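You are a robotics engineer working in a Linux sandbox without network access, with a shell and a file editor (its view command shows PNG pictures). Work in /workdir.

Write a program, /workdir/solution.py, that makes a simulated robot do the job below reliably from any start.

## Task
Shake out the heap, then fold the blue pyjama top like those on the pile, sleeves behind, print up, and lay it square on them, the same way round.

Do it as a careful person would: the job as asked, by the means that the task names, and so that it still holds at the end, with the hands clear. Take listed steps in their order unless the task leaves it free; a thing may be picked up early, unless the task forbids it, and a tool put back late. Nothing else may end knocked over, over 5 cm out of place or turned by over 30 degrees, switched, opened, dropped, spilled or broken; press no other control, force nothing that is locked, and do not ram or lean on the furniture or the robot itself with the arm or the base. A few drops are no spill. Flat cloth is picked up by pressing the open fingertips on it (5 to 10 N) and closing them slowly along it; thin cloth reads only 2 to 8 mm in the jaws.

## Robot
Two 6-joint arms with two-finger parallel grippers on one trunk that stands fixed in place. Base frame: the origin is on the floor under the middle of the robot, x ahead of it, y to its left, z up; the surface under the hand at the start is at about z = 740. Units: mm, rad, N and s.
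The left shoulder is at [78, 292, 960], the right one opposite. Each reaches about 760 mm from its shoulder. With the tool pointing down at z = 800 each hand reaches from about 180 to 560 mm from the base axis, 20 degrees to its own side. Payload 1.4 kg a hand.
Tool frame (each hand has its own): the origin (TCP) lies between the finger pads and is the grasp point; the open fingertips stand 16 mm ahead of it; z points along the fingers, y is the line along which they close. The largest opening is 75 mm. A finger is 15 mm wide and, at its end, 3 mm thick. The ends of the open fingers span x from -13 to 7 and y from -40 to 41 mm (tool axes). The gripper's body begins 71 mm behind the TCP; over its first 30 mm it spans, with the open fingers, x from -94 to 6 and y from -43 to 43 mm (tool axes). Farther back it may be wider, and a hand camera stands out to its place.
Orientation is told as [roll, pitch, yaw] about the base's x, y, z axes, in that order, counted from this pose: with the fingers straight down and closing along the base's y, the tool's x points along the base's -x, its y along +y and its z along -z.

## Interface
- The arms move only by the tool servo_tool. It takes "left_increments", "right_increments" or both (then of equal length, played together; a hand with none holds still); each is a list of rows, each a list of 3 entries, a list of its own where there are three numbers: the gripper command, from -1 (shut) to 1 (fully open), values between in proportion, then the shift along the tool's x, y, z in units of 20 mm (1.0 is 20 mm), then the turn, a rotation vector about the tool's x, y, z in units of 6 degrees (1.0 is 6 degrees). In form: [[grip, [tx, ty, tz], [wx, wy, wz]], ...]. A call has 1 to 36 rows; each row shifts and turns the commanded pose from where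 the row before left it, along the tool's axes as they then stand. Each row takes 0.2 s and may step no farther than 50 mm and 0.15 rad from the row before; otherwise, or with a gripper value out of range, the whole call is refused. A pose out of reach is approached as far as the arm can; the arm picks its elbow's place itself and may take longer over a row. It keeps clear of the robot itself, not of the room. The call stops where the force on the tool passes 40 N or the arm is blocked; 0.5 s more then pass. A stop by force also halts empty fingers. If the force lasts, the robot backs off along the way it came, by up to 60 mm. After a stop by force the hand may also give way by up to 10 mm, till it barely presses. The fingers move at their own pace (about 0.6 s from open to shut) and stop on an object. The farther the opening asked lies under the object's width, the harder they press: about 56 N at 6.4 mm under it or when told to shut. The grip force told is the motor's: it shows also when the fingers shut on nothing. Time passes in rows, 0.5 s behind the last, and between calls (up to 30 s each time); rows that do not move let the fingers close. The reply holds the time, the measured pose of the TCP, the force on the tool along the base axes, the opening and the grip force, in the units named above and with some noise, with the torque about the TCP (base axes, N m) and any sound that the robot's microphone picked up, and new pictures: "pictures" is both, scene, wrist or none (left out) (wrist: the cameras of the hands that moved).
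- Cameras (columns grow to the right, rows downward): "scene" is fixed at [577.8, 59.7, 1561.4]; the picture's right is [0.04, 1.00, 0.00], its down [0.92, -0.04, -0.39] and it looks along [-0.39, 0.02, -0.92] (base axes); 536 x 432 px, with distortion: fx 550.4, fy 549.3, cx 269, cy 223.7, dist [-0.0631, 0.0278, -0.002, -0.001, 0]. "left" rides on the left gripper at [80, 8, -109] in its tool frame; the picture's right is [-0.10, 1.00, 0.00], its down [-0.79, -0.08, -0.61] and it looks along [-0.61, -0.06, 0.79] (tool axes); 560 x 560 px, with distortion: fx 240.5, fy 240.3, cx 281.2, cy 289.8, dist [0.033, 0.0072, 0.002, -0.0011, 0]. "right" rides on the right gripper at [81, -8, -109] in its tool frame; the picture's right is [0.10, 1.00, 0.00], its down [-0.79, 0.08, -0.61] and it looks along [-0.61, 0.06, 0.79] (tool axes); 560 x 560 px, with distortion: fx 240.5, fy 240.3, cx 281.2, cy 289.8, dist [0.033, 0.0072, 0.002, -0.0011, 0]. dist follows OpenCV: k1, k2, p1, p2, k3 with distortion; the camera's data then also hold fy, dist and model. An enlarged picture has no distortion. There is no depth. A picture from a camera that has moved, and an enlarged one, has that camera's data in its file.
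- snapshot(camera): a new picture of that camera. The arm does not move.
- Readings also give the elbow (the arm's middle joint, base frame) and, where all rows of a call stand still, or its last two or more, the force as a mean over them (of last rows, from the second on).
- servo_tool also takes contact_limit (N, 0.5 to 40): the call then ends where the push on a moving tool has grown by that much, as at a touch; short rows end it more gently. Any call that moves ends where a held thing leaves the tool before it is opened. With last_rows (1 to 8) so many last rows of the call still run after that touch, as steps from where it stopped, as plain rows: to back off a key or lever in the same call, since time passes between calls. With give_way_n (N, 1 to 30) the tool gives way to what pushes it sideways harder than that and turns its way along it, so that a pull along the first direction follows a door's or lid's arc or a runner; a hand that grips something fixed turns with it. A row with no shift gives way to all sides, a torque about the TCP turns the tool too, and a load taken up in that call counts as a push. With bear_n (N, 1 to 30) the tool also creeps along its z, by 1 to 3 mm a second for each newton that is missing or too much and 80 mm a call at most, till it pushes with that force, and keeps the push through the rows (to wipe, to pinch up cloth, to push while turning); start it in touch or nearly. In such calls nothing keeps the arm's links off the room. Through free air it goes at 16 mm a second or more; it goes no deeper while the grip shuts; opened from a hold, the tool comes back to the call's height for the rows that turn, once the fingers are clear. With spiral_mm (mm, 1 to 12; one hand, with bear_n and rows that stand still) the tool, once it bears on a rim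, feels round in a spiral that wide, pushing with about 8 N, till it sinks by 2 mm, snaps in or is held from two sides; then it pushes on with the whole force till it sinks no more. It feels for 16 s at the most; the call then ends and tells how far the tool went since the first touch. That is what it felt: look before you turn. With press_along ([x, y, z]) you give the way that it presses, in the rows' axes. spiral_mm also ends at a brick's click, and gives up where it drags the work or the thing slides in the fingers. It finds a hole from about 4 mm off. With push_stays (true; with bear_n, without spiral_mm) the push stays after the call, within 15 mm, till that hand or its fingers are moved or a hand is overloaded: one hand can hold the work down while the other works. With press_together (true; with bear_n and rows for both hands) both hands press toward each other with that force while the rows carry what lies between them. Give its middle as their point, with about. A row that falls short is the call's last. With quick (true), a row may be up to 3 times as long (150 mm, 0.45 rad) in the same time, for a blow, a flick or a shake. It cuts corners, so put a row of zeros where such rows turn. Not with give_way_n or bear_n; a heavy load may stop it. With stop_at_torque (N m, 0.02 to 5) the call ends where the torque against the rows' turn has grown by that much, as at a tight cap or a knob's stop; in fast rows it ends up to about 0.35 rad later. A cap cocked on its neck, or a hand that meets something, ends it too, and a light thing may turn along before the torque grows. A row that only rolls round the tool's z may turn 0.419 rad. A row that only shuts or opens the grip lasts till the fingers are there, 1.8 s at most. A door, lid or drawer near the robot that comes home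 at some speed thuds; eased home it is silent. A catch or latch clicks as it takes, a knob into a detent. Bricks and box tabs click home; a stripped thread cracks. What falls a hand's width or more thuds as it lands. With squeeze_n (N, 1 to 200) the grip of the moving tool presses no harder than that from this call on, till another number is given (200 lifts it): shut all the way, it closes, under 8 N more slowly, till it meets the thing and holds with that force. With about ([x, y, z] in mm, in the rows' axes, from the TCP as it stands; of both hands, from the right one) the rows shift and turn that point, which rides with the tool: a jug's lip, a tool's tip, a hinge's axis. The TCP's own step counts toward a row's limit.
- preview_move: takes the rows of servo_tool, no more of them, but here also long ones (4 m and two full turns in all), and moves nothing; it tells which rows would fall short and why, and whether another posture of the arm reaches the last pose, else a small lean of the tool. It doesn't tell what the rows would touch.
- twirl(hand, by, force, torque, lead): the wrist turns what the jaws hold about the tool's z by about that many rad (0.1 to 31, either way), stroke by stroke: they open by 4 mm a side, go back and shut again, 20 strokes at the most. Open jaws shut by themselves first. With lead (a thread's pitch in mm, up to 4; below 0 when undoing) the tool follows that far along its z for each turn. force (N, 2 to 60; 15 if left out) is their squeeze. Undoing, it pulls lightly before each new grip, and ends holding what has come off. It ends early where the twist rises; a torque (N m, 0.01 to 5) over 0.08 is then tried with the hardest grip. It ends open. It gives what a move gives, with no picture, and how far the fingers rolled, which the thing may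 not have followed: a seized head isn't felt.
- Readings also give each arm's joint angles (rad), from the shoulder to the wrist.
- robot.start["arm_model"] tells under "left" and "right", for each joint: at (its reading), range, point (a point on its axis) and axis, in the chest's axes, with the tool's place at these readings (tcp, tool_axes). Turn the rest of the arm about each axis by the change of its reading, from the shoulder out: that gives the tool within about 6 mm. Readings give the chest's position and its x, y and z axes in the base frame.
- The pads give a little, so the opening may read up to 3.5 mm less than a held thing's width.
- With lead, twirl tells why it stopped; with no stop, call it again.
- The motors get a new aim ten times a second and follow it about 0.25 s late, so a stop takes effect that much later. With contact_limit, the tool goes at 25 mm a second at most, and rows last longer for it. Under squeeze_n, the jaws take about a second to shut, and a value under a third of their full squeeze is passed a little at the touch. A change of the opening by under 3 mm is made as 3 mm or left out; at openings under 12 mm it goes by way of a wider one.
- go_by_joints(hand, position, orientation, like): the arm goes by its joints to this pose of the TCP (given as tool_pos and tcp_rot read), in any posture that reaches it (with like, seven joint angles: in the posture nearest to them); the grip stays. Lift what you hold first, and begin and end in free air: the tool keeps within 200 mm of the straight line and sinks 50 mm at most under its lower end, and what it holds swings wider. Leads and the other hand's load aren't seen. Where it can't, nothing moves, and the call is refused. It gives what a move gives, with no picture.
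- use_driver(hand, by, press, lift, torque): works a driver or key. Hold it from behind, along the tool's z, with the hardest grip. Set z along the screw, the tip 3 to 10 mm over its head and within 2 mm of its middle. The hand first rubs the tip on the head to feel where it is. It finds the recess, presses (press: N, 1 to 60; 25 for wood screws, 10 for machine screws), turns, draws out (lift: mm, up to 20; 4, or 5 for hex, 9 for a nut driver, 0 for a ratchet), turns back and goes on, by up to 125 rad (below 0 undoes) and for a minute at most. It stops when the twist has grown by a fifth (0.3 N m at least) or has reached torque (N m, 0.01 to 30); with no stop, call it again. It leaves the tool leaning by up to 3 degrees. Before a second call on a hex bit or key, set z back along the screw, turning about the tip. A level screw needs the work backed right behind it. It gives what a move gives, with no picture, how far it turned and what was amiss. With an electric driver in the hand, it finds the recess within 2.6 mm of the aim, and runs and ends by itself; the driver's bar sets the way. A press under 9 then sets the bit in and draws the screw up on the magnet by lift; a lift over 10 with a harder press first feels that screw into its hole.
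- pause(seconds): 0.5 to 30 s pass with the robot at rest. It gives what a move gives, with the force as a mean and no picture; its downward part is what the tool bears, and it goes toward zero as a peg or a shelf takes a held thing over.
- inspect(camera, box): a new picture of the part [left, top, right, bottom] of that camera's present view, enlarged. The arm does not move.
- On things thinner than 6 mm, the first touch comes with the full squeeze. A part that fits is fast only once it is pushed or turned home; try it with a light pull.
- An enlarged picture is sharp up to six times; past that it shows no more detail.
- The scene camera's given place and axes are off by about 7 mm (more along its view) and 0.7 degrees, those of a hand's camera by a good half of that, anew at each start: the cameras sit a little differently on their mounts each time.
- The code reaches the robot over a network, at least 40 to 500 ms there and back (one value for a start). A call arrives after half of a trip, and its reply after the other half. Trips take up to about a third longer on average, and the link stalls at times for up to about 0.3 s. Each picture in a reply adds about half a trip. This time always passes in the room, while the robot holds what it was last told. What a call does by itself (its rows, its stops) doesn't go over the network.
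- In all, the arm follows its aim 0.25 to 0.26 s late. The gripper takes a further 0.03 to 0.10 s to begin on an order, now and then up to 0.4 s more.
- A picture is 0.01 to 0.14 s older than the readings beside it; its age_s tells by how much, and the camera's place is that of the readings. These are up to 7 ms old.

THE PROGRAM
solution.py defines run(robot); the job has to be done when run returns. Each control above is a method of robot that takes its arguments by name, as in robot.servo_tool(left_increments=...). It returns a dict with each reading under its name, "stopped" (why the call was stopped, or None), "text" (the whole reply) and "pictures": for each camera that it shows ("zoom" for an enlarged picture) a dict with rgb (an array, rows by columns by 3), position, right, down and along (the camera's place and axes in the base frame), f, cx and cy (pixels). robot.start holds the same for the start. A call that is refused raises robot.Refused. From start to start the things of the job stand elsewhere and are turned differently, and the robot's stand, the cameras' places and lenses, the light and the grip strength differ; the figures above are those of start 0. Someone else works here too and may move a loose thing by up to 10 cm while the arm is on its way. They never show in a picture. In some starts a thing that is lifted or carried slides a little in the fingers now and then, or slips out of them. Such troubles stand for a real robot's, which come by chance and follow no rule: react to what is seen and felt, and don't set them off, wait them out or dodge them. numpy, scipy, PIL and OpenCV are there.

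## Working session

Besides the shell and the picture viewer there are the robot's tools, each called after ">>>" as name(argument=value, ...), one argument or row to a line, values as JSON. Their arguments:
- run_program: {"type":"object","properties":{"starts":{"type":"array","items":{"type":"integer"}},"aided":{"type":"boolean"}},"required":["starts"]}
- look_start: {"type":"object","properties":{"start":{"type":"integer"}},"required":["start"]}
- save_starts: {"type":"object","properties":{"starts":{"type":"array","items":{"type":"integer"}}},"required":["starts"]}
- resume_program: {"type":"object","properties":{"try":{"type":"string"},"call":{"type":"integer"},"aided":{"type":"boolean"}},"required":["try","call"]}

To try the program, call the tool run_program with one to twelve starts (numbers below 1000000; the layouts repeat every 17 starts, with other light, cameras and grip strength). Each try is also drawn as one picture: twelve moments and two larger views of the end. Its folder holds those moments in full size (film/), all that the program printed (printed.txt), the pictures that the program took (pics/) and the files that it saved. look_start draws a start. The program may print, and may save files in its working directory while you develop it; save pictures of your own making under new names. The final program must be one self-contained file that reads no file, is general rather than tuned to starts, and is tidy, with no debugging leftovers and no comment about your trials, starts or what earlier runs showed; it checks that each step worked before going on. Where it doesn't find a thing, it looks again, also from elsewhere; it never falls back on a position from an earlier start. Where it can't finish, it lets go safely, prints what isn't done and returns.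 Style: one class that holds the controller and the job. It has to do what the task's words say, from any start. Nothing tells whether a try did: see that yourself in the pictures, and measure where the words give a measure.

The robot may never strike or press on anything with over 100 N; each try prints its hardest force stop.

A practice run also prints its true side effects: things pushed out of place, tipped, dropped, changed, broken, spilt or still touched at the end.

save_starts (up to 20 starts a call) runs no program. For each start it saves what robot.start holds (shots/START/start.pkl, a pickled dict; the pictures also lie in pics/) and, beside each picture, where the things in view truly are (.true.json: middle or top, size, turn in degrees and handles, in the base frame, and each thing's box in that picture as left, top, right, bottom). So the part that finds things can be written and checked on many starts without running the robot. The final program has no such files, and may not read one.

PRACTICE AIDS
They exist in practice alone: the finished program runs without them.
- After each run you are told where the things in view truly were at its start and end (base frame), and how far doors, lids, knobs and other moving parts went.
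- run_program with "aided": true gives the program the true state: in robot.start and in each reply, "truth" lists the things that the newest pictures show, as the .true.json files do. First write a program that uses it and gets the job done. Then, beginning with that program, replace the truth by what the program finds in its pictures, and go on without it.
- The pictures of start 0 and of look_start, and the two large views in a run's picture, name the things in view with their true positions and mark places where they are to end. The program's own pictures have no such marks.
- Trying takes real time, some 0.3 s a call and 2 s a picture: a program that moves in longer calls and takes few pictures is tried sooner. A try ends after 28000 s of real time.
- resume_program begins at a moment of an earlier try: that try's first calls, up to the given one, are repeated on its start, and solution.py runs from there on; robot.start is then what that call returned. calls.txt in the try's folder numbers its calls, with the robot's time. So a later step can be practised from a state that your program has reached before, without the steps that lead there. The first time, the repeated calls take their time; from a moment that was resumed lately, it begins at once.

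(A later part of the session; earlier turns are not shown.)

```bash
cd /workdir; cat dev/c_eye.py dev/d_map.py
```

```text
    # --------------------------------------------------------------- cameras

    def view_of(self, camera, picture):
        """A picture with its lens and, for a hand's camera, the joints and the camera's seat on the tool."""
        left, _, right = np.linalg.svd(np.array([picture["right"], picture["down"], picture["along"]], float).T)
        view = dict(camera=camera, rgb=self.balanced(camera, picture["rgb"]), position=np.array(picture["position"], float),
                    rotation=left @ right, dist=np.array(picture.get("dist", np.zeros(5)), float),
                    lens=np.array([[picture["f"], 0, picture["cx"]],
                                   [0, picture.get("fy", picture["f"]), picture["cy"]], [0, 0, 1]], float))
        if camera in HANDS:
            position, rotation = self.read_pose(camera)
            view["joints"] = joints_for(camera, (position, rotation))
            view["seat"] = rotation.T @ (view["position"] - position), rotation.T @ view["rotation"]
        view["lines"] = self.find_lines(view)
        return view

    def balanced(self, camera, rgb):
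        """The picture with the pale surroundings of that camera's first picture as grey of value 1."""
        rgb = rgb.astype(np.float32)
        if camera not in self.white:
            value = rgb.mean(axis=2)
            self.white[camera] = np.median(rgb[value > np.percentile(value, 75)], axis=0)
        return rgb / self.white[camera]

    @staticmethod
    def rays(view, pixels):
        """Unit rays through pixels, in the camera's axes."""
        flat = cv2.undistortPoints(np.asarray(pixels, float).reshape(-1, 1, 2), view["lens"], view["dist"])
        rays = np.c_[flat.reshape(-1, 2), np.ones(len(flat))]
        return rays / np.linalg.norm(rays, axis=1)[:, None]

    @staticmethod
    def project(view, points):
        """Pixels at which points appear; far outside the picture for points that the lens doesn't cover."""
        local = (points - view["position"]) @ view["rotation"]
        depth = np.maximum(local[..., 2], 1e-3)
        x, y = local[..., 0] / depth, local[..., 1] / depth
        covered = x * x + y * y < 3.5
        x, y = np.where(covered, x, 2.0), np.where(covered, y, 2.0)
        k1, k2, p1, p2, k3 = view["dist"]
        r2 = x * x + y * y
        gain = 1 + r2 * (k1 + r2 * (k2 + r2 * k3))
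        u = view["lens"][0, 0] * (x * gain + 2 * p1 * x * y + p2 * (r2 + 2 * x * x)) + view["lens"][0, 2]
        v = view["lens"][1, 1] * (y * gain + p1 * (r2 + 2 * y * y) + 2 * p2 * x * y) + view["lens"][1, 2]
        return np.where(covered, u, -99).astype(np.float32), np.where(covered, v, -99).astype(np.float32)

    def find_lines(self, view):
        """Straight edges of the room: the rays to their two ends and their lengths in pixels."""
        rgb = cv2.GaussianBlur(view["rgb"], (0, 0), 0.8)
        grey = rgb.mean(axis=2)
        white = np.percentile(grey, 99)
        stretched = np.clip((grey / white - 0.25) * 340, 0, 255).astype(np.uint8)
        found = cv2.createLineSegmentDetector(0, 0.8, 0.6, 0.6).detect(stretched)[0]
        ends = np.zeros((0, 2, 2)) if found is None else found.reshape(-1, 2, 2)
        other = (rgb.max(axis=2) < 0.3 * white) | (rgb[..., 2] > 1.3 * rgb[..., 0])
        other = cv2.dilate(other.astype(np.uint8), np.ones((9, 9)))
        along = ends[:, :1] + (ends[:, 1:] - ends[:, :1]) * np.linspace(0, 1, 7)[:, None]
        on_other = ndimage.map_coordinates(other, [along[..., 1], along[..., 0]], order=0, mode="nearest")
        length = np.linalg.norm(ends[:, 0] - ends[:, 1], axis=1)
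        keep = (length > 18) & (on_other.mean(axis=1) < 0.5)
        if not keep.any():
            return np.zeros((0, 3)), np.zeros((0, 3)), np.zeros(0)
        return self.rays(view, ends[keep, 0]), self.rays(view, ends[keep, 1]), length[keep]

    @staticmethod
    def line_planes(view):
        """Normals of the planes through the camera and each line, and how far (rad) each may be off."""
        first, second, length = view["lines"]
        normals = np.cross(first, second)
        return normals / np.linalg.norm(normals, axis=1)[:, None], 0.002 + 0.35 / length

    def line_score(self, view, rotations, blur):
        """How well the lines run along the room's axes under each camera-to-room rotation."""
        normals, error = self.line_planes(view)
        off = np.abs(np.einsum("mij,nj->mni", rotations, normals)).min(axis=2)
        return (np.sqrt(view["lines"][2]) * np.exp(-0.5 * (off / np.hypot(error, blur)) ** 2)).sum(axis=1)

    def align(self, view, guess, leeway, blurs):
        """Refines a camera-to-room rotation on the lines; gives it with its information matrix."""
        normals, error = self.line_planes(view)
        rotation = guess
        for blur in blurs:
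            turned = normals @ rotation.T
            axis = np.abs(turned).argmin(axis=1)
            off, spread = turned[np.arange(len(turned)), axis], np.hypot(error, blur)
            weight = 1 / spread ** 2 / (1 + (off / spread / 2) ** 2) ** 2
            slope = np.cross(turned, np.eye(3)[axis])
            information = slope.T @ (slope * weight[:, None]) + np.eye(3) / leeway ** 2
            pull = slope.T @ (weight * off) + to_rotvec(rotation @ guess.T) / leeway ** 2
            rotation = from_rotvec(-np.linalg.solve(information, pull)) @ rotation
        return rotation, information

    def camera_pose(self, view, wrist_error, mount_error):
        position, rotation = pose_for(view["camera"], view["joints"] + wrist_error)
        seat = view["seat"][0] + self.seat_error[view["camera"]]
        return position + rotation @ seat, rotation @ from_rotvec(mount_error) @ view["seat"][1]

    def seat_camera(self, hand, views):
        """Finds where a camera truly sits on its hand from where the open fingertips show in its views."""
        views = [view for view in views if view["camera"] == hand]
        grey = np.max([cv2.GaussianBlur(view["rgb"].mean(axis=2), (0, 0), 0.6) for view in views], axis=0)
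        seat, rotation = views[0]["seat"]
        on_tool = dict(views[0], position=seat, rotation=from_rotvec(self.mount_error[hand]) @ rotation)
        tips = []
        for side in (-1, 1):
            grid = Frame((0, side * OPEN_TIP[1]), 0, (-35, 30), (-18, 18), 0.25)
            patch = cv2.remap(grey, *self.project(on_tool, grid.points(OPEN_TIP[2])), cv2.INTER_LINEAR)
            finger = grid.cells(patch <= (np.percentile(patch, 3) + np.percentile(patch, 80)) / 2)
            tips.append(at_height(grid.xy(*finger[finger[:, 0] > finger[:, 0].max() - 2].mean(axis=0)), OPEN_TIP[2]))
        scale = 2 * OPEN_TIP[1] / np.linalg.norm(tips[1] - tips[0])
        error = OPEN_TIP * (1, 0, 1) - scale * (np.mean(tips, axis=0) - seat) - seat
        if np.linalg.norm(error) < 20:
            self.seat_error[hand] = error

    def calibrate(self, views):
        """Finds the room's yaw and the offsets of the wrist joints from the room's straight lines."""
        views = [view for view in views if view["camera"] in HANDS and len(view["lines"][2]) > 10]
        span = np.radians(np.arange(-7.5, 7.6, 1.5))
        leans = from_rotvec(np.stack(np.meshgrid(span, span, [0.0]), -1).reshape(-1, 3))
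        yaws = np.arange(-45, 45, 1.5)
        tries = np.array([turn(2, -yaw) for yaw in yaws])[:, None] @ leans
        scores = [self.line_score(view, tries.reshape(-1, 3, 3) @ view["rotation"], 0.012).reshape(len(yaws), -1)
                  for view in views]
        yaw = yaws[np.argmax(ndimage.gaussian_filter1d(sum(score.max(axis=1) for score in scores), 1, mode="wrap"))]
        tries = (np.array([turn(2, -yaw - step) for step in np.arange(-6, 6.1, 1.5)])[:, None] @ leans).reshape(-1, 3, 3)
        measured = []
        for view in views:
            guesses = tries @ view["rotation"]
            best = np.argsort(-self.line_score(view, guesses, 0.012))[:6]
            fits = [self.align(view, guess, 0.07, (0.02, 0.012, 0.008, 0.004, 0.002, 0, 0)) for guess in guesses[best]]
            rotation, information = max(fits, key=lambda fit: self.line_score(view, fit[0][None], 0.002)[0])
            spread = np.linalg.inv(information) + np.eye(3) * np.radians(0.25) ** 2
            measured.append((view, rotation, np.linalg.cholesky(np.linalg.inv(spread)).T))

        def unpack(values, hand):
            own = values[1 + 6 * HANDS.index(hand):][:6]
            return np.r_[0, 0, 0, own[:3]], own[3:]

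        def misfit(values):
            parts = [values[1:] / np.radians([3, 3, 3, 0.4, 0.4, 0.4] * 2)]
            for view, rotation, weight in measured:
                modelled = turn(2, -values[0]) @ self.camera_pose(view, *unpack(values, view["camera"]))[1]
                off = weight @ to_rotvec(rotation @ modelled.T)
                parts.append(off / (1 + off @ off / 9) ** 0.4)
            return np.concatenate(parts)

        fit = least_squares(misfit, np.r_[yaw, np.zeros(12)], x_scale=np.r_[1, np.full(12, 0.02)])
        self.room_yaw = fit.x[0]
        for hand in HANDS:
            self.wrist_error[hand], self.mount_error[hand] = unpack(fit.x, hand)
            self.seat_camera(hand, views)

    def locate(self, view):
        """Gives a view its true place and axes."""
        to_room = turn(2, -self.room_yaw)
        if view["camera"] in HANDS:
            hand = view["camera"]
            _, rotation = self.camera_pose(view, self.wrist_error[hand], self.mount_error[hand])
            refined = to_room.T @ self.align(view, to_room @ rotation, 0.007, (0.015, 0.008, 0.004, 0.002, 0))[0]
            sag = to_rotvec(refined @ rotation.T)[:2] @ unit(np.degrees(view["joints"][0]) + 90)
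            wrist_error = self.wrist_error[hand] + [0, 0, 0, sag, 0, 0]
            view["position"] = self.camera_pose(view, wrist_error, self.mount_error[hand])[0]
            view["rotation"] = refined
        return view
    @staticmethod
    def colours(view):
        """Masks of a picture, by name: the blue top, the pile, its top garment, the print's moon and the robot's parts."""
        def filled(mask):
            return ndimage.binary_fill_holes(cv2.morphologyEx(mask.astype(np.uint8), cv2.MORPH_CLOSE, np.ones((3, 3))))

        if "masks" not in view:
            rgb = cv2.GaussianBlur(view["rgb"], (0, 0), 0.7)
            red, green, blue = rgb.transpose(2, 0, 1)
            ground = (blue > 1.45 * red + 0.015) & (blue > 1.15 * green)
            coloured = rgb.max(axis=2) > 1.5 * rgb.min(axis=2) + 0.03
            top, moon = filled(ground), (red > 1.4 * blue + 0.02) & (green > 0.75 * red) & (green < red)
            dark = ~top & ~coloured & (rgb.max(axis=2) < 0.4)
            dark = cv2.dilate(cv2.morphologyEx(dark.astype(np.uint8), cv2.MORPH_OPEN, np.ones((4, 4))), np.ones((7, 7))) > 0
            enclosed = cv2.morphologyEx((ground | dark).astype(np.uint8), cv2.MORPH_CLOSE, np.ones((21, 21))) > 0
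            view["masks"] = dict(top=top, pile=filled(coloured | ground), upper=filled(red > 1.9 * blue + 0.02) & ~top, moon=moon,
                                 print=moon | enclosed & (red > 0.75 * blue) & ~dark, clear=~dark)
        return view["masks"]

    def on_grid(self, view, grid, z, *names):
        """Which cells of a grid at height z a view shows, and which of them lie in the named masks."""
        masks, (u, v) = self.colours(view), self.project(view, grid.points(z))
        return [cv2.remap(masks["clear"].astype(np.uint8), u, v, cv2.INTER_NEAREST) > 0] + [
            cv2.remap(masks[name].astype(np.float32), u, v, cv2.INTER_LINEAR, borderMode=cv2.BORDER_REPLICATE) > 0.5
            for name in names]

    def outline_shift(self, view, outline, point, spread):
        """How far an outline lies off near a point in a close view, and how well it then fits."""
        grid, mask, z, _ = outline
        patch = Frame(point, 0, *[(-2 * spread, 2 * spread)] * 2, 1.0)
        seen, blue = self.on_grid(view, patch, z, "top")
        wider = Frame(point, 0, *[(-2 * spread - 24, 2 * spread + 24)] * 2, 1.0)
        cells = (grid.st(wider.points(z)) - (grid.s[0], grid.t[0])) / grid.cell
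        known = ndimage.map_coordinates(mask.astype(np.float32), cells.transpose(2, 0, 1), order=1)
        weight = seen * np.exp(-np.add.outer(patch.s ** 2, patch.t ** 2) / (2 * spread ** 2))
        if weight.sum() < 300:
            return np.zeros(2), 1.0
        match = cv2.matchTemplate(2 * known - 1, (weight * (2 * blue - 1) / weight.sum()).astype(np.float32), cv2.TM_CCORR)
        shifts = np.stack(np.meshgrid(*[np.arange(24, -25, -1.0)] * 2, indexing="ij"), axis=-1)
        best = np.unravel_index(np.argmax(match - 3.3e-3 / spread * (shifts ** 2).sum(axis=2)), match.shape)
        return shifts[best], float(match[best])

    def patches(self, views, grid, heights, name):
        """The patches of a grid that lie in a mask at each height and in each view that shows them, largest first."""
        inside, outside = np.zeros(grid.shape, bool), np.zeros(grid.shape, bool)
        for view, z in itertools.product(views, heights):
            seen, within = self.on_grid(view, grid, z, name)
            inside |= seen & within
            outside |= seen & ~within
        labels = ndimage.label(ndimage.binary_opening(inside & ~outside))[0]
        order = np.argsort(-np.bincount(labels.ravel())[1:])[:6]
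        return [ndimage.binary_fill_holes(labels == index + 1) for index in order]

    def silhouette(self, views, grid, z):
        """The cells of a grid at height z that the blue top covers."""
        return (self.patches(views, grid, [z], "top") + [np.zeros(grid.shape, bool)])[0]

    def match(self, view, name, heights, pattern, guess, shift, twist):
        """How well a pattern fits a mask at all of some heights near a guessed frame, and the frame where it fits best."""
        half = len(pattern) // 2
        grid = guess.grid(*[(-shift - 2 * half, shift + 2 * half + 1)] * 2)
        seen, inside = np.all([self.on_grid(view, grid, z, name) for z in heights], axis=0)
        picture = cv2.GaussianBlur((seen * (2.0 * inside - 1)).astype(np.float32), (0, 0), 0.8)
        turned = (cv2.warpAffine(pattern, cv2.getRotationMatrix2D((half, half), angle, 1), pattern.shape)
                  for angle in range(-twist, twist + 1, 2))
        fits = np.array([cv2.matchTemplate(picture, weights, cv2.TM_CCORR) for weights in turned])
        peak = np.maximum(fits - fits.max() + 0.06, 0)
        labels = ndimage.label(peak)[0]
        angle, s, t = ndimage.center_of_mass(peak * (labels == labels.flat[fits.argmax()]))
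        return fits.max(), guess.moved(grid.cell * s - shift, grid.cell * t - shift, 2 * angle - twist)

    def print_in(self, view, guess, z, shift=120, twist=30):
        """How well the print shows in a view at height z near a guessed frame of the garment, and that frame."""
        score, frame = self.match(view, "print", [z], print_pattern(), guess.moved(*MOON), shift, twist)
        return score, frame.moved(*-MOON)

    def pictures_from(self, poses):
        self.travel(poses, pictures="wrist")
        return [self.locate(self.view_of(hand, self.reply["pictures"][hand])) for hand in poses]

    def look(self, centre, back=260.0, height=1110.0):
        """The views of both hands' cameras from where they overlook a place."""
        radii = {hand: np.clip(np.linalg.norm(centre - ARM_BASE[hand][:2]) - back, 200, 420) for hand in HANDS}
        return self.pictures_from({hand: radial_pose(hand, radii[hand], azimuth(hand, centre), height, 27) for hand in HANDS})

    def look_down(self, centre, hand="right", height=1120.0):
        """The view of one hand's camera from as nearly above a place as its arm gets."""
        radius, outward = np.linalg.norm(centre - ARM_BASE[hand][:2]), azimuth(hand, centre)
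        for back in range(20, 600, 20):
            rotation = attitude(outward, np.degrees(np.arctan2(back, height - PILE_Z)) - 14)
            pose = at_height(centre - back * unit(outward), height) - rotation @ CAMERA, rotation
            if back > radius - 250 or self.strains({hand: pose})[0].max() < 4:
                return self.pictures_from({hand: pose})[0]
        raise Unfinished("a place is too far away to be seen")
```

```bash
cd /workdir; cat dev/e_hand.py dev/z_dev.py dev/exp16.py dev/mk.sh; cat tmp/l1.py tmp/lay17.py
```

```text
    # ---------------------------------------------------------------- grasps

    def grasps_at(self, points, closing, twist=15.0, reversal=0.0, leans=UPRIGHT):
        """Poses with level fingertips at points that close about along a bearing, or None.

        reversal is what it costs a hand to point its y axis against the bearing.
        """
        choices = []
        for hand, point in points.items():
            outward = azimuth(hand, point)
            off = wrap(closing - 90 - outward, 180)
            offs = [off] + ([off - np.sign(off) * 180] if abs(off) > 55 else [])
            choices.append([(attitude(outward + off, 5 + leans[hand]), attitude(outward + off / 2, 20)) for off in offs])
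        options = [self.arranged(points, *({hand: own[part] for hand, own in zip(points, choice)} for part in (0, 1)),
                                 twist=twist, level=0.04, pile=self.pile, rises=(0, 50))
                   for choice in itertools.product(*choices)]
        cost, poses = min(options, key=lambda option: option[0] + reversal * sum(
            rotation[:2, 1] @ unit(closing) < 0 for _, rotation in option[1].values()))
        return poses if np.isfinite(cost) else None

    def ways_through(self, stations, turned=0.0, heading=None, twist=15.0, grasps=None, leans=UPRIGHT):
        """Poses through stations ({hand: fingertip point}, tilt) for hands that turn their load by so many degrees.

        The turn counts from the grasps, or from the present poses. The fingers tilt toward the heading, or away from the
        arm's base, and lean about their closing line.
        """
        last = {hand: self.aim(hand)[1] for hand in stations[0][0]}
        closings = {hand: bearing((grasps[hand][1] if grasps else last[hand])[:, 1]) + turned for hand in last}
        ways = {hand: [] for hand in last}
        for points, tilt in stations:
            toward = {hand: azimuth(hand, point) if heading is None else heading for hand, point in points.items()}
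            wishes = {hand: attitude(toward[hand], tilt, closings[hand] - 90 - toward[hand]) @ turn(1, -leans[hand]) for hand in points}
            for hand, pose in self.fitted(points, wishes, last, twist).items():
                ways[hand].append(pose)
                last[hand] = pose[1]
        return ways

    def close_view(self, hand):
        view = self.view_of(hand, self.reply["pictures"][hand])
        view["position"], view["rotation"] = self.camera_pose(view, self.wrist_error[hand], self.mount_error[hand])
        return view

    def corrections(self, grasps, outline, spread, by_print):
        """From hands above their grasps: by how much each has to shift to meet the outline as planned.

        Along the bearing by_print, each goes by where its own camera saw the print.
        """
        shifts = {}
        for hand in grasps:
            view, point = self.close_view(hand), tips_of(grasps[hand])
            shift, match = self.outline_shift(view, outline, point, spread)
            if match < 0.55:
                raise Setback("the top no longer lies as it was seen")
            slant = (point - view["position"])[:2] / (view["position"][2] - point[2])
            shifts[hand] = shift - slant * (slant @ shift) / (slant @ slant + 0.5) if match > 0.8 else np.zeros(2)
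            if by_print is not None:
                shifts[hand] += unit(by_print) * (unit(by_print) @ (self.print_offsets.get(hand, 0) - shifts[hand]))
            self.note("shift", hand, shift, shifts[hand], round(match, 2))
        return shifts

    def press_and_close(self, grasps, opening, force):
        """Lowers the open fingertips on cloth, presses, and closes them along it."""
        if not self.move({hand: (position + at_height(-16 * rotation[:2, 2], 22), rotation)
                          for hand, (position, rotation) in grasps.items()}, step=30, settle=2):
            return
        paths, gives = {}, {hand: give(hand, pose) for hand, pose in grasps.items()}
        for hand in grasps:
            position, rotation = self.aim(hand)
            aim = position + at_height(0.7 * np.clip(position - self.pose(hand)[0], -12, 12), -22)
            paths[hand] = [(aim - UP * share * min(8 * gives[hand], 12), rotation, opening) for share in (-0.3, 0.5, 1, 1)]
        if not self.play(paths):
            return
        for hand in grasps:
            position, rotation = self.aim(hand)
            aim = at_height(position, self.pose(hand)[0][2] - max(force * min(gives[hand], 5), 6))
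            paths[hand] = [(aim, rotation, opening * share) for share in (1, 1, 0)]
        self.play(paths)

    def pinch(self, grasps, outline, opening, hover=70.0, force=7.0, spread=22, by_print=None, least_gap=0.0):
        """Pinches up cloth with each hand, after a close look at it; gives the grasps as they were made.

        A hand that catches less than the least gap tries again: wider, harder and farther from the cloth's edge.
        """
        if grasps is None:
            raise Setback("the top cannot be reached as it lies")
        grasps, missing, cells = dict(grasps), list(grasps), self.cells_of(outline)
        for attempt in range(3):
            for hand in missing:
                self.opening[hand] = opening + 8 * attempt
            if self.travel({hand: raised(grasps[hand], hover) for hand in missing}, pictures="none" if attempt else "wrist"):
                if attempt == 0:
                    for hand, shift in self.corrections(grasps, outline, spread, by_print).items():
                        grasps[hand] = displaced(grasps[hand], shift)
                self.press_and_close({hand: grasps[hand] for hand in missing}, opening + 8 * attempt, force + attempt)
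            missing = [hand for hand in missing if not self.holds(hand) or self.reply[hand + "_finger_gap"] < least_gap]
            if not missing:
                return grasps
            self.note("missed", missing)
            self.jaws(missing, opening)
            for hand in missing:
                around = cells - tips_of(grasps[hand])[:2]
                inward = around[np.argsort(np.linalg.norm(around, axis=1))[:1500]].mean(axis=0)
                grasps[hand] = displaced(grasps[hand], 8 * unit(bearing(inward)))
        self.jaws(grasps, opening)
        raise Setback("a pinch finds no cloth")

    def carry(self, ways, **options):
        """Moves hands that hold cloth, and checks that they still do; after a stop they go on from the nearest pose."""
        ways = {hand: way if isinstance(way, list) else [way] for hand, way in ways.items()}
        for _ in range(3):
            self.regain(ways)
            done = self.move(ways, **options)
            if not all(self.holds(hand) for hand in ways):
                raise Setback("the cloth slipped out of a hand")
            if done:
                return
            nearest = np.argmin(sum(np.linalg.norm([pose[0] - self.pose(hand)[0] for pose in way], axis=1) for hand, way in ways.items()))
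            ways, options = {hand: way[nearest:] for hand, way in ways.items()}, dict(options, step=20)
        raise Setback("an arm was stopped")

    def hands_apart(self):
        return np.linalg.norm(np.subtract(*(tips_of(self.pose(hand)) for hand in HANDS))[:2])

    def let_go(self, hands=HANDS, opening=26.0, rise=70.0):
        self.jaws(hands, opening)
        self.move(self.ways_through([({hand: tips_of(self.aim(hand)) + UP * rise for hand in hands}, 10)], twist=40))

    def shake(self, stroke, times):
        aims = {hand: self.aim(hand) for hand in HANDS}
        self.play({hand: [(position - UP * share * stroke, rotation, 0.0) for share in [1, 0] * times]
                   for hand, (position, rotation) in aims.items()}, quick=True)

    @staticmethod
    def abreast(frame, stations, width, floor=TABLE_Z):
        """Stations of both hands side by side, from (s, height over the floor, tilt) in a frame."""
        return [({hand: at_height(frame.xy(s, side * width / 2), floor + height) for hand, side in zip(HANDS, (1, -1))}, tilt)
                for s, height, tilt in stations]

    def pair(self, frame, stations, width, toe_in, spins=(0, 0)):
        """Poses of both hands abreast that lean along a frame's heading, turned toward each other by toe_in."""
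        return {hand: [self.eased(hand, on_tips(points[hand], attitude(frame.heading - side * toe_in, tilt, spin)))
                       for points, tilt in self.abreast(frame, stations, width)]
                for hand, side, spin in zip(HANDS, (1, -1), spins)}

import os, time, pickle
np.set_printoptions(precision=1, suppress=True, linewidth=200, legacy='1.25')
KNOWN = ['t', 'chest position', 'chest axes', 'stops so far'] + [h + '_' + k for h in HANDS for k in ('tool_pos', 'tcp_rot', 'ft_force', 'moment', 'finger_gap', 'gripper_force', 'joint angles', 'elbow', 'mean force')]
class Dev(TopFolder):
    def __init__(s, robot):
        s.logf = open('log.txt', 'w'); s.t0 = time.time(); s.nd = 0; s.seen = {}; s.track = []
        s.N = int(os.getcwd().split('start')[-1].split('_')[0])
        super().__init__(robot)
    def log(s, *a):
        s.logf.write(' '.join(str(x) for x in a) + '\n'); s.logf.flush()
    note = log
    def play(s, paths, **kw):
        ok = super().play(paths, **kw); L = s.reply
        for t in L.get('truth', []): s.seen[next((k for k in ('blue', 'orange', 'green') if k in t['name']), 'x')] = t
        if len(next(iter(paths.values()))) <= 36:
            s.log('t %.1f real %d' % (L['t'], time.time() - s.t0), [l for l in L['text'].split('\n') if l.split(':')[0] not in KNOWN and 'joints allow' not in l] or '',
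              *['| %s %s e%s F%s g%s' % (h[0], np.round(p[-1][0]).astype(int), np.round(s.pose(h)[0] - p[-1][0]).astype(int), np.round(L[h+'_ft_force']).astype(int), L[h+'_finger_gap']) for h, p in paths.items()])
        return ok
    def dump(s, name, views, F, /, **extra):
        s.nd += 1; views = [dict({k: x for k, x in v.items() if k != 'masks'}, rgb=v['rgb'].astype(np.float16)) for v in views]
        state = {k: (('F', v.origin, v.heading) if isinstance(v, Frame) else v) for k, v in s.__dict__.items() if k not in ('robot', 'logf', 'reply', 'views', 'down') and not callable(v)}
        pickle.dump(dict(state=state, views=views, truth=dict(s.seen), frame=(F.origin, F.heading), **extra), open('%02d_%s.pkl' % (s.nd, name), 'wb'))
    def true(s, key='orange'):
        t = s.seen.get(key); return t and Frame(t['centre'], t['yaw'] + 90)
    def shake_out(s, *a, **k):
        r = super().shake_out(*a, **k); s.dump('flap', r.views, s.spread_at); return r
    def see_top(s, guess, at, z):
        O, F = super().see_top(guess, at, z); s.dump('flat' if at > 150 else 'hem', O.views, F or guess); t = s.seen.get('blue')
        if t and F: s.log('TRUE neck', F.st(np.array(t['neck'])).round(), 'own', F.st(np.array(t['own_corners'])).round().astype(int).tolist(), 'top', t['top_z'])
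        return O, F
    def cuffs(s, O, *a):
        r = super().cuffs(O, *a); s.dump('cuffs', O.views, Frame(r.mean(0), 0).moved(-210, 0), ends=r); s.log('cuffs', r.round().tolist()); return r
    def look_down(s, *a, **k):
        s.down = super().look_down(*a, **k); return s.down
    def see_pile(s, near, hand='right'):
        covered = s.covered
        try: Q = super().see_pile(near, hand)
        except Unfinished: s.dump('pile', [s.down] if hasattr(s, 'down') else [], near.moved(114.5, 0, 180)); raise
        T, G = s.true(), s.true('green'); s.dump('push' if covered else 'pile', [s.down], (T or Q).moved(114.5, 0, 180))
        if T and G: s.log('PILE', hand, 'true', T.origin, T.heading, 'seen', T.st(Q.origin), round(wrap(Q.heading - T.heading)), 'green', T.st(G.origin), G.heading - T.heading)
        if covered: s.score('score')
        if T and G: s.track.append((getattr(s, 'last_push', None), np.r_[T.origin, T.heading], np.r_[G.origin, G.heading], np.r_[Q.origin, Q.heading])); s.last_push = None; pickle.dump(s.track, open('track.pkl', 'wb'))
        return Q
    def score(s, tag):
        t, Q = s.seen.get('blue'), s.true()
        if t and Q: s.log(tag, 'corners', Q.st(np.array(t['corners'])).round().astype(int).tolist(), 'neck', Q.st(np.array(t['neck'])).round(), 'top', t['top_z'], 'own', Q.st(np.array(t['own_corners'])).round().astype(int).tolist())
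    def inspect_result(s):
        r = super().inspect_result(); s.dump('end', [s.down], s.pile.moved(114.5, 0, 180)); s.score('SCORE'); return r
    def plan_layout(s):
        super().plan_layout(); s.log('LAYOUT', *[(F.origin.round(), round(F.heading)) for F in (s.home, s.spread_at.moved(500, 0), s.halve_at.moved(114, 0), s.pile_at)], [int(t[1]) for t in s.table])
def run(robot):
    s = Exp(robot); V = VAR.get(s.N, {}); s.log(s.N, V); globals().update(V)
    s.run()
LEEWAYS = (1.0, 1.0, 1.3)
PUSH = True
class Exp(Dev):
    def return_pile(s):
        if PUSH or not s.covered: super().return_pile()
    def laid_at(s):
        s.score('LAY')
        s.dump('lay', [s.close_view(h) for h in HANDS], s.pile.moved(114.5, 0, 180), tips={h: tips_of(s.pose(h)) for h in HANDS})
        return super().laid_at()
VAR = {}
#!/bin/bash
cd /workdir; cat dev/[a-y]_*.py dev/z_dev.py dev/$1.py > solution.py; python3 -c "import ast;ast.parse(open('solution.py').read())"
exec(open('/workdir/dev/off.py').read())
ims=[]
for f in sorted(glob.glob('runs/0[45]*_start*/*_flat.pkl')):
    n=int(f.split('start')[1].split('/')[0].split('_')[0])
    if n%17!=1: continue
    s,d=revive(f); box=(150,850,-650,150); im=mosaic(s,d['views'],box,2.0,742).copy()
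    F=s.spread_at
    for a,b in [((312,-135),(312,135)),((312,0),(715,0))]: cv2.line(im,px(F.xy(*a),box,2),px(F.xy(*b),box,2),(255,0,0),1)
    ims.append(label(im,f[5:-4]))
    print(f,F.moved(500,0).origin,F.heading)
save('tmp/a.png',grid(ims,5))
exec(open('/workdir/dev/off.py').read())
LY=pickle.load(open('tmp/layouts.pkl','rb'))
for k in eval(sys.argv[1]):
    s,d=revive(f'tmp/sv{k}.pkl'); s.table=LY[k]['table']; h=LY[k]['home']; s.home=Frame(h,h[2]); s.note=lambda *a:print(a[1],end=' '); s.plan_layout()
    print(k,*[(F.origin.round(),round(F.heading)) for F in (s.spread_at.moved(500,0),s.halve_at.moved(114,0),s.pile_at)],s.pushes_home(np.array([[[*s.pile_at.origin,s.pile_at.heading]]]),90))
```

```bash
cd /workdir; export OMP_NUM_THREADS=1; python3 tmp/l1.py; cat dev/off.py; grep -v '^t ' runs/053_start154/log.txt | head -80
```

```text
runs/043_start52/04_flat.pkl [ 476. -250.] 7.867046737359782
runs/047_start69/04_flat.pkl [ 476. -250.] 7.867046737359782
runs/050_start86/04_flat.pkl [ 476. -250.] 7.867046737359782
runs/050_start86/08_flat.pkl [ 476. -250.] 7.867046737359782
runs/050_start86/17_flat.pkl [ 476. -250.] 7.867046737359782
runs/050_start86/20_flat.pkl [ 476. -250.] 7.867046737359782
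runs/051_start86/04_flat.pkl [ 476. -250.] 7.867046737359782
runs/052_start103/04_flat.pkl [ 476. -250.] 7.867046737359782
runs/052_start120/04_flat.pkl [ 476. -250.] 7.867046737359782
runs/053_start137/04_flat.pkl [ 476. -250.] 7.867046737359782
runs/053_start137/07_flat.pkl [ 476. -250.] 7.867046737359782
runs/053_start154/04_flat.pkl [ 476. -250.] 7.867046737359782
import sys, glob, pickle, time, os; sys.path.insert(0,'/workdir/dev')
from vis import grid, label, save
src=''.join(open(f).read() for f in sorted(glob.glob('/workdir/dev/[a-y]_*.py'))); exec(compile(src,'core','exec'))
np.set_printoptions(precision=1, suppress=True, linewidth=200)
def revive(path):
    d=pickle.load(open(glob.glob(path)[0],'rb')); s=TopFolder.__new__(TopFolder); s.seat_error={h:np.zeros(3) for h in HANDS}; s.__dict__.update({k:Frame(*v[1:]) if isinstance(v,tuple) and v[:1]==('F',) else v for k,v in d['state'].items()}); s.note=lambda *a:None
    for v in d['views']: v['rgb']=v['rgb'].astype(np.float32)
    return s,d
def plane(box,res,z):
    X,Y=np.meshgrid(np.arange(box[1],box[0],-res),np.arange(box[3],box[2],-res),indexing='ij'); return np.stack([X,Y,np.full(X.shape,z)],-1).astype(float)
def mosaic(s,views,box,res,z=740):
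    P=plane(box,res,z); acc=np.zeros(P.shape); W=np.zeros(P.shape[:2])
    for v in views:
        u,w=s.project(v,P); im=cv2.remap(v['rgb'],u,w,cv2.INTER_LINEAR)*190
        ok=cv2.erode(((v['rgb'].max(-1)>0.36)|(v['rgb'].max(-1)>1.5*v['rgb'].min(-1)+0.02)).astype(np.uint8),np.ones((5,5)))
        ok=cv2.remap(ok,u,w,cv2.INTER_NEAREST)*1e9/np.linalg.norm(P-v['position'],axis=-1)**3
        acc+=im*ok[...,None]; W+=ok
    return (acc/np.maximum(W,1e-6)[...,None]).clip(0,255).astype(np.uint8)

def u8(v): return (v['rgb']*190).clip(0,255).astype(np.uint8)
def top(s,v,box,res,z=742): return cv2.remap(u8(v),*s.project(v,plane(box,res,z)),cv2.INTER_LINEAR)
def px(p,box,res): return (int(round((box[3]-p[1])/res)),int(round((box[1]-p[0])/res)))
154 {}
pile score 0.84 730
PILE right true [ -82. -829.] -17.0 seen [-8.8 -1.8] 2 green [-4.4  0.7] -2.0
costs 64 2 1845
LAYOUT (array([ -91., -828.]), -15) (array([ 476., -250.]), 8) (array([ 446., -102.]), -50) (array([ 420., -390.]), -79) [357, -266, 805, 969]
cuffs [[390.0, -217.0], [404.0, -451.0]]
shift left [13. -2.] [12.7 -3.1] 0.87
shift right [-6. -5.] [-4.7 -3.4] 0.99
hem [[592.0, 117.0], [587.0, -181.0]] 298
shift left [20.  6.] [20.3  4.1] 0.97
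shift right [  2. -10.] [ 0.3 -5.3] 0.94
hem width 276 270
TRUE neck [76. 24.] own [[463, -96], [445, 141], [85, 154], [171, -177]] top 779.0
FLAT -171 s 46.0 451.0 sides [-130.4  172.5]
SETBACK the top does not lie flat
cuffs [[510.0, -11.0], [674.0, -375.0]]
SETBACK the top no longer lies as it was seen
cuffs [[504.0, -18.0], [662.0, -374.0]]
SETBACK the top no longer lies as it was seen
EXC Unfinished('the top does not come to lie neatly') [('run', 1529), ('work', 1522)]
```

View /workdir/tmp/a.png

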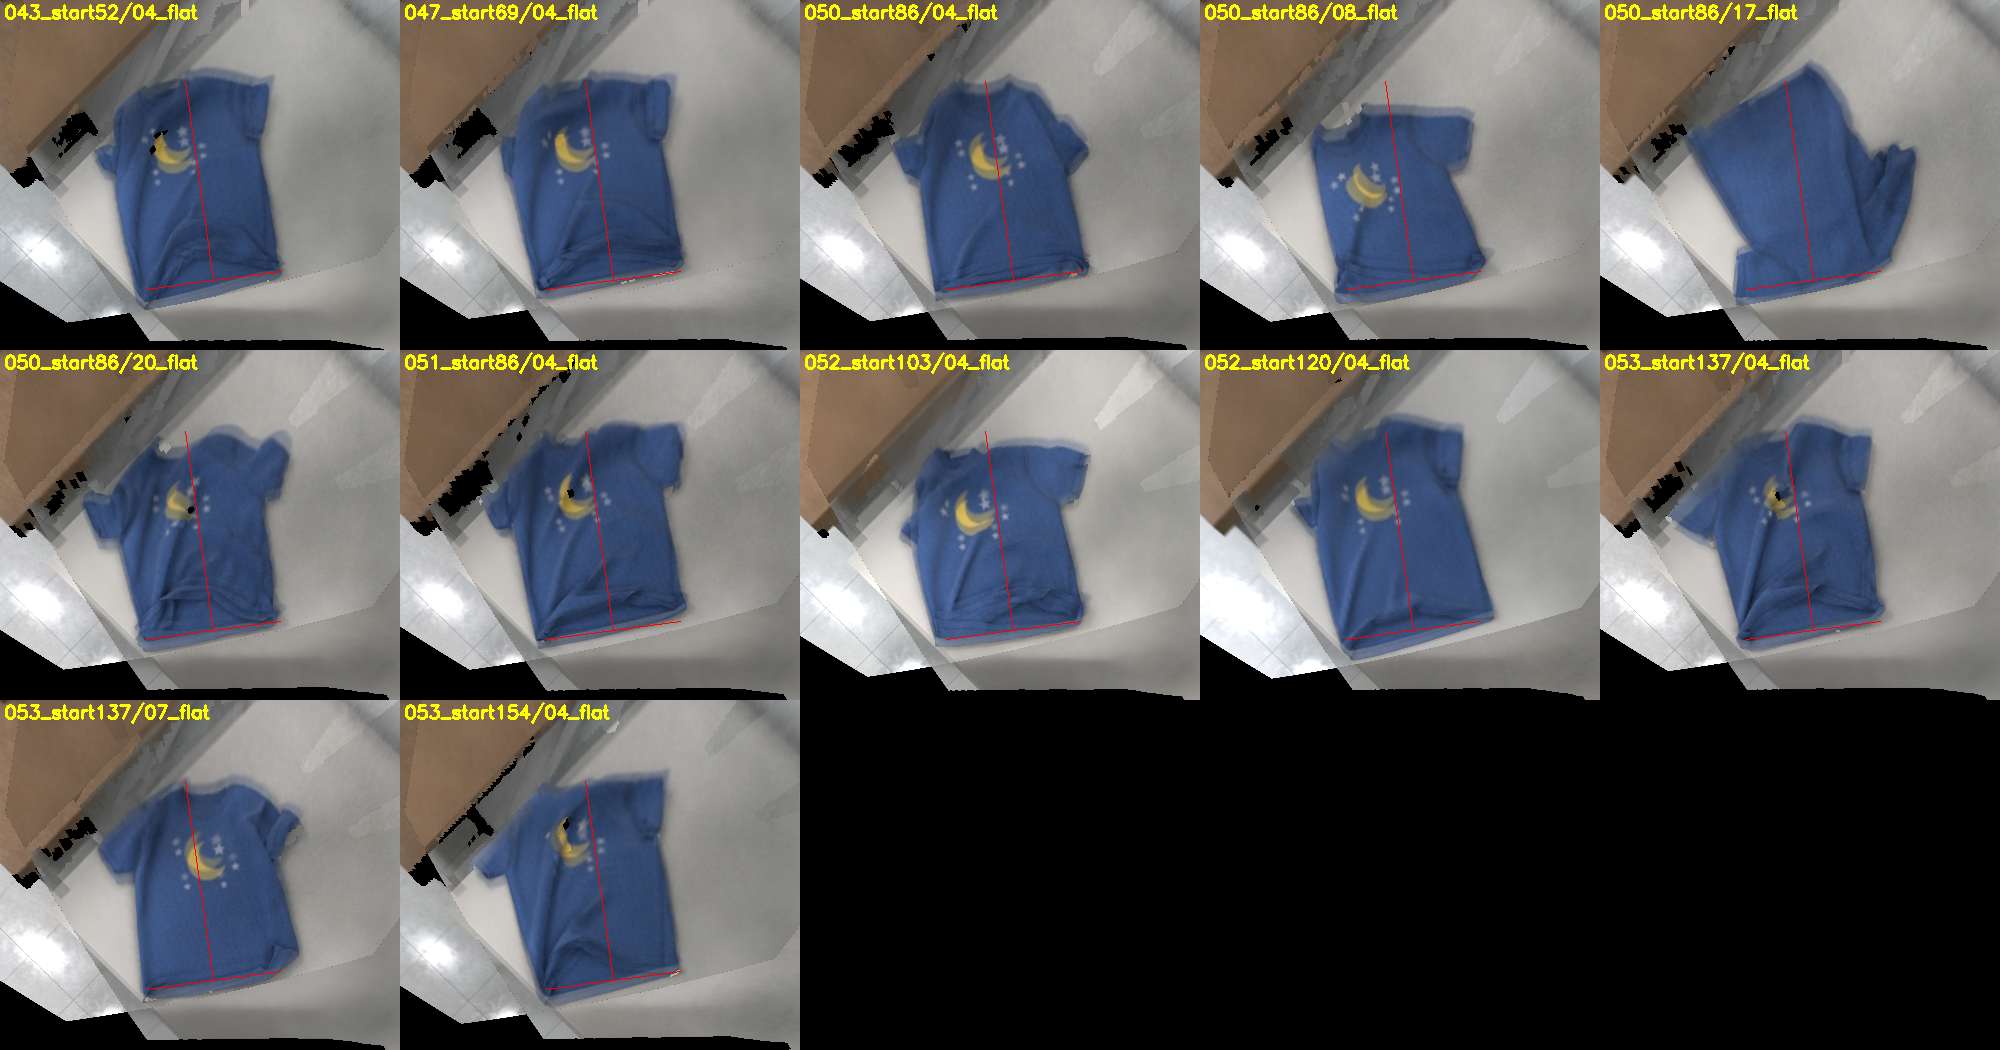

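```bash
cd /workdir; grep -v '^t ' runs/052_start106/log.txt | cut -c1-220 | head -60; echo; grep -H '^laid' runs/05[23]_start*/log.txt | cut -c1-100
```

```text
106 {}
pile score 0.91 708
PILE right true [ 423. -600.] -26.0 seen [-1.4  4. ] 1 green [-5.7  7.2] -2.0
costs 6 0 205
LAYOUT (array([ 423., -596.]), -25) (array([500., -10.]), 0) (array([530., 114.]), -56) (array([ 444., -270.]), -67) [930, 300, -233, 994]
cuffs [[416.0, 135.0], [556.0, -57.0]]
shift left [-8.  2.] [-8.   1.7] 0.94
shift right [ 3. -2.] [ 3.1 -1.3] 0.98
hem [[623.0, 158.0], [617.0, -136.0]] 294
shift left [4. 2.] [4. 2.] 0.95
shift right [  9. -10.] [10.4 -7.2] 0.96
hem width 276 271
TRUE neck [30.  2.] own [[430, -153], [390, 147], [116, 153], [135, -191]] top 775.0
FLAT 176 s 12.0 420.0 sides [-153.7  154. ]
shift left [1. 6.] [0.5 3.8] 0.99
shift right [-1. -5.] [-0.5 -3.3] 0.97
mid width 268 286 280
TRUE neck [20.  6.] own [[25, -133], [32, 164], [95, 241], [134, -178]] top 777.0
HALF L 213 skew 1.0 packet [   1. -208.] [214. 234.] body 1.0
pile score 0.91 722
PILE right true [ 423. -600.] -26.0 seen [-2.1  3.9] 1 green [-5.7  7.2] -2.0
pile score 0.89 724
PILE right true [ 461. -276.] -61.0 seen [2.2 7.3] 0 green [-3.6 -0.3] -2.0
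pile score 0.88 763
PILE left true [ 461. -276.] -61.0 seen [-6.3  6.3] 1 green [-3.6 -0.3] -2.0
TRUE neck [18.  7.] own [[23, -132], [30, 165], [93, 242], [132, -177]] top 777.0
HALF L 213 skew 1.0 packet [   3. -209.] [214. 235.] body 3.0
shift left [-8. 11.] [-0.6  3.6] 0.97
shift right [  4. -13.] [ 1.7 -5.4] 0.99
LAY corners [[70, -94], [65, 98], [-164, 68], [-119, -70]] neck [82.  4.] top 838.0 own [[-44, -46], [-98, 12], [34, 30], [-20, -31]]
laid 0 [0. 0.] error [-29.4 -41.2]
LAY corners [[99, -92], [117, 84], [-113, 83], [-91, -66]] neck [119.   3.] top 838.0 own [[-11, -52], [-54, 13], [75, 27], [32, -36]]
laid 1 [26.4 37.1] error [ 3.5 15. ]
LAY corners [[93, -92], [102, 100], [-126, 87], [-92, -70]] neck [115.   3.] top 836.0 own [[-30, -46], [-65, 22], [63, 29], [22, -28]]
laid 2 [24.  26.6] error [-4.9  2.8]
RESULT [-132.  -98.] [112.  96.] area 39936
PRINT 0.63 [-41.2   9.4] -2
SCORE corners [[99, -92], [103, 102], [-126, 91], [-88, -73]] neck [116.   4.] top 834.0 own [[-30, -46], [-66, 23], [62, 29], [21, -28]]
pile score 0.86 520
PILE right true [ 448. -272.] -62.0 seen [ 1.8 14.8] 0 green [-3.1  0.5] -2.0
score corners [[99, -92], [103, 102], [-126, 91], [-88, -73]] neck [116.   4.] top 834.0 own [[-30, -46], [-66, 23], [62, 29], [21, -28]]
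pile at [ 461.9 -266.6] -62 off [-105.5  314. ] -37
push to right [ 506.1 -307.4] -39
heights [2, 1, -1, 1, 2, 3, 3, 3, 3, 2]
pile score 0.84 418
PILE right true [ 498. -321.] -46.0 seen [ 0.1 10.5] 0 green [-5.7  4.1] -3.0
score corners [[100, -91], [101, 104], [-126, 91], [-86, -74]] neck [115.   6.] top 834.0 own [[-30, -45], [-65, 24], [62, 31], [22, -28]]
pile at [ 505.6 -313.8] -46 off [-45.8 290.1] -21
push to right [ 521.2 -286.9] -27
heights [2, 2, 2, 5, 6, 6, 6, 6]
pile score 0.84 380
PILE right true [ 515. -285.] -25.0 seen [3.4 7.6] 1 green [-3.4  5. ] -5.0
score corners [[104, -85], [103, 104], [-124, 94], [-87, -71]] neck [116.   7.] top 834.0 own [[-29, -43], [-65, 26], [63, 31], [22, -26]]
pile at [ 521.3 -279.5] -24 off [-46.3 327.8] 1
push to right [ 524.2 -245.1] -6
heights [6, 3, 5, 5, 5, 5, 5, 5]
pile score 0.8 342
PILE right true [ 519. -244.] -6.0 seen [2.4 2. ] 2 green [-0.5 -5.1] -4.0
score corners [[104, -85], [102, 105], [-125, 93], [-88, -72]] neck [116.   7.] top 834.0 own [[-30, -43], [-65, 26], [62, 32], [22, -26]]
pile at [ 521.6 -242.3] -4 off [-62.  361.5] 21

runs/052_start102/log.txt:laid 0 [0. 0.] error [-7.  -4.3]
runs/052_start103/log.txt:laid 0 [0. 0.] error [19.4 44.6]
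runs/052_start103/log.txt:laid 1 [-17.4 -40. ] error [12.  32.1]
runs/052_start103/log.txt:laid 2 [-25.8 -40. ] error [ 8.3 25.8]
runs/052_start103/log.txt:laid 3 [-31.6 -40. ] error [ 8.3 25.8]
runs/052_start105/log.txt:laid 0 [0. 0.] error [-11.7 -12.2]
runs/052_start105/log.txt:laid 1 [10.5 11. ] error [-3.9  1.6]
runs/052_start106/log.txt:laid 0 [0. 0.] error [-29.4 -41.2]
runs/052_start106/log.txt:laid 1 [26.4 37.1] error [ 3.5 15. ]
runs/052_start106/log.txt:laid 2 [24.  26.6] error [-4.9  2.8]
runs/052_start108/log.txt:laid 0 [0. 0.] error [-2.5  4.8]
runs/052_start113/log.txt:laid 0 [0. 0.] error [-10.9  -9.5]
runs/052_start113/log.txt:laid 1 [9.8 8.5] error [-6.4 -1.3]
runs/052_start118/log.txt:laid 0 [0. 0.] error [-6.   0.6]
runs/052_start120/log.txt:laid 0 [0. 0.] error [-11.5  -8.4]
runs/052_start120/log.txt:laid 1 [10.3  7.6] error [-10.3  -6.3]
runs/052_start124/log.txt:laid 0 [0. 0.] error [-2.4  4.4]
runs/052_start128/log.txt:laid 0 [0. 0.] error [-3.7 -0.5]
runs/052_start145/log.txt:laid 0 [0. 0.] error [-1.5  4.9]
runs/053_start121/log.txt:laid 0 [0. 0.] error [-3.4  0.4]
runs/053_start123/log.txt:laid 0 [0. 0.] error [ 2.6 12.6]
runs/053_start123/log.txt:laid 1 [ -2.3 -11.3] error [-10.2  -9.7]
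runs/053_start126/log.txt:laid 0 [0. 0.] error [-8.7 -2.5]
runs/053_start130/log.txt:laid 0 [0. 0.] error [-22.5 -28.5]
runs/053_start130/log.txt:laid 1 [20.3 25.7] error [-5.6  0.1]
runs/053_start131/log.txt:laid 0 [0. 0.] error [-11.1 -12.6]
runs/053_start131/log.txt:laid 1 [10.  11.4] error [-4.1 -0.4]
runs/053_start132/log.txt:laid 0 [0. 0.] error [-5.2 -0.3]
runs/053_start133/log.txt:laid 0 [0. 0.] error [-7.2 -6.7]
runs/053_start134/log.txt:laid 0 [0. 0.] error [-9.6 -8.5]
runs/053_start137/log.txt:laid 0 [0. 0.] error [-10.7  -5.3]
runs/053_start137/log.txt:laid 1 [9.6 4.8] error [-8.5 -1.5]
runs/053_start151/log.txt:laid 0 [0. 0.] error [-7.3 -6.6]
runs/053_start162/log.txt:laid 0 [0. 0.] error [10.2 24.7]
runs/053_start162/log.txt:laid 1 [ -9.2 -22.3] error [-3.   1.4]
```

```bash
cd /workdir; grep -n -B8 -A6 -i 'stop\|force' runs/053_start130/log.txt | cut -c1-260 | head -80; grep '^PILE' runs/053_start130/log.txt; ls runs/053_start130 | head -50
```

```text
231-push to right [ 428.7 -618.1] 28
232-t 363.2 real 2332  | r [ 285 -440  855] e[2 0 2] F[ 4 -2  0] g0.0
233-t 364.6 real 2334  | r [ 285 -440  763] e[ 1 -1  5] F[2 0 3] g0.0
234-t 365.7 real 2336  | r [ 297 -461  765] e[-5  1  3] F[0 1 3] g0.0
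235-t 366.6 real 2341  | r [ 303 -480  765] e[-5  3  4] F[-5  4  4] g0.0
236-t 367.4 real 2349  | r [ 306 -493  763] e[-1  3  8] F[-3  4  5] g0.0
237-t 368.3 real 2357  | r [ 312 -507  761] e[ 1  2 11] F[-4  5  8] g0.0
238-t 369.1 real 2365  | r [ 317 -521  757] e[ 4  0 15] F[-4  5 11] g0.0
239:t 370.1 real 2372 ['stopped in row 1 (right hand): the force on the tool passed its limit at 40 N (the readings are from after the stop); the commanded pose is now the measured one'] | r [ 322 -534  753] e[ 2 10 19] F[0 0 1] g0.0
240-heights [2, 3, 4, 5, 6, 7]
241-t 371.6 real 2379  | r [ 316 -502  873] e[-2  3 -6] F[ 1 -2 -3] g0.0
242-t 374.4 real 2381  | r [ 359 -558 1038] e[1 0 2] F[-4  4 -4] g74.9
243-pile score 0.74 526
244-PILE right true [ 418. -613.] 14.0 seen [-6.8  2.2] -5 green [-7.3 16.2] -10.0
245-score corners [[-98, -70], [106, -91], [102, 92], [-123, 80]] neck [89. 26.] top 820.0 own [[90, 7], [102, -62], [47, 6], [-4, -39]]
PILE right true [ 456. -609.] 27.0 seen [-6.4 -7.8] 0 green [-3.6 -0.4] -2.0
PILE right true [ 456. -609.] 27.0 seen [-5.  -7.4] 0 green [-3.6 -0.4] -2.0
PILE right true [ 483. -204.] -32.0 seen [ 0.4 -5.6] 0 green [-35.8 -10.6] 1.0
PILE right true [ 478. -206.] -40.0 seen [ 1.1 -3.8] 0 green [-36.6 -12.4] 1.0
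PILE right true [ 475. -207.] -48.0 seen [ 2.6 -2.3] 0 green [-36.1 -14.6] 1.0
PILE left true [ 475. -207.] -48.0 seen [-18.4 -18.3] -1 green [-36.1 -14.6] 1.0
PILE right true [ 473. -207.] -48.0 seen [5.3 1.6] -1 green [-35.4 -13.9] 1.0
PILE right true [ 484. -151.] -15.0 seen [ 3.2 -0.5] -2 green [-32.6 -21.2] -13.0
PILE right true [ 364. -266.] -35.0 seen [2.9 0.8] -2 green [-15.3  14.9] -10.0
PILE right true [ 352. -398.] 10.0 seen [-5.8 -0.8] -3 green [-7.6 14.5] -9.0
PILE right true [ 389. -560.] 10.0 seen [-6.6 -1.3] -1 green [-7.8 13.6] -9.0
PILE right true [ 418. -613.] 14.0 seen [-6.8  2.2] -5 green [-7.3 16.2] -10.0
PILE right true [ 436. -645.] 26.0 seen [-8.9  0.9] -8 green [-7.3 14.7] -10.0
PILE right true [ 458. -623.] 33.0 seen [-8.9  3.4] -9 green [-10.1  10.1] -11.0
01_pile.pkl
02_cuffs.pkl
03_flap.pkl
04_flat.pkl
05_hem.pkl
06_pile.pkl
07_pile.pkl
08_pile.pkl
09_pile.pkl
10_pile.pkl
11_hem.pkl
12_lay.pkl
13_lay.pkl
14_end.pkl
15_push.pkl
16_push.pkl
17_push.pkl
18_push.pkl
19_push.pkl
20_push.pkl
21_push.pkl
22_push.pkl
calls.txt
film
film.png
log.txt
pics
printed.txt
solution.py
track.pkl
```

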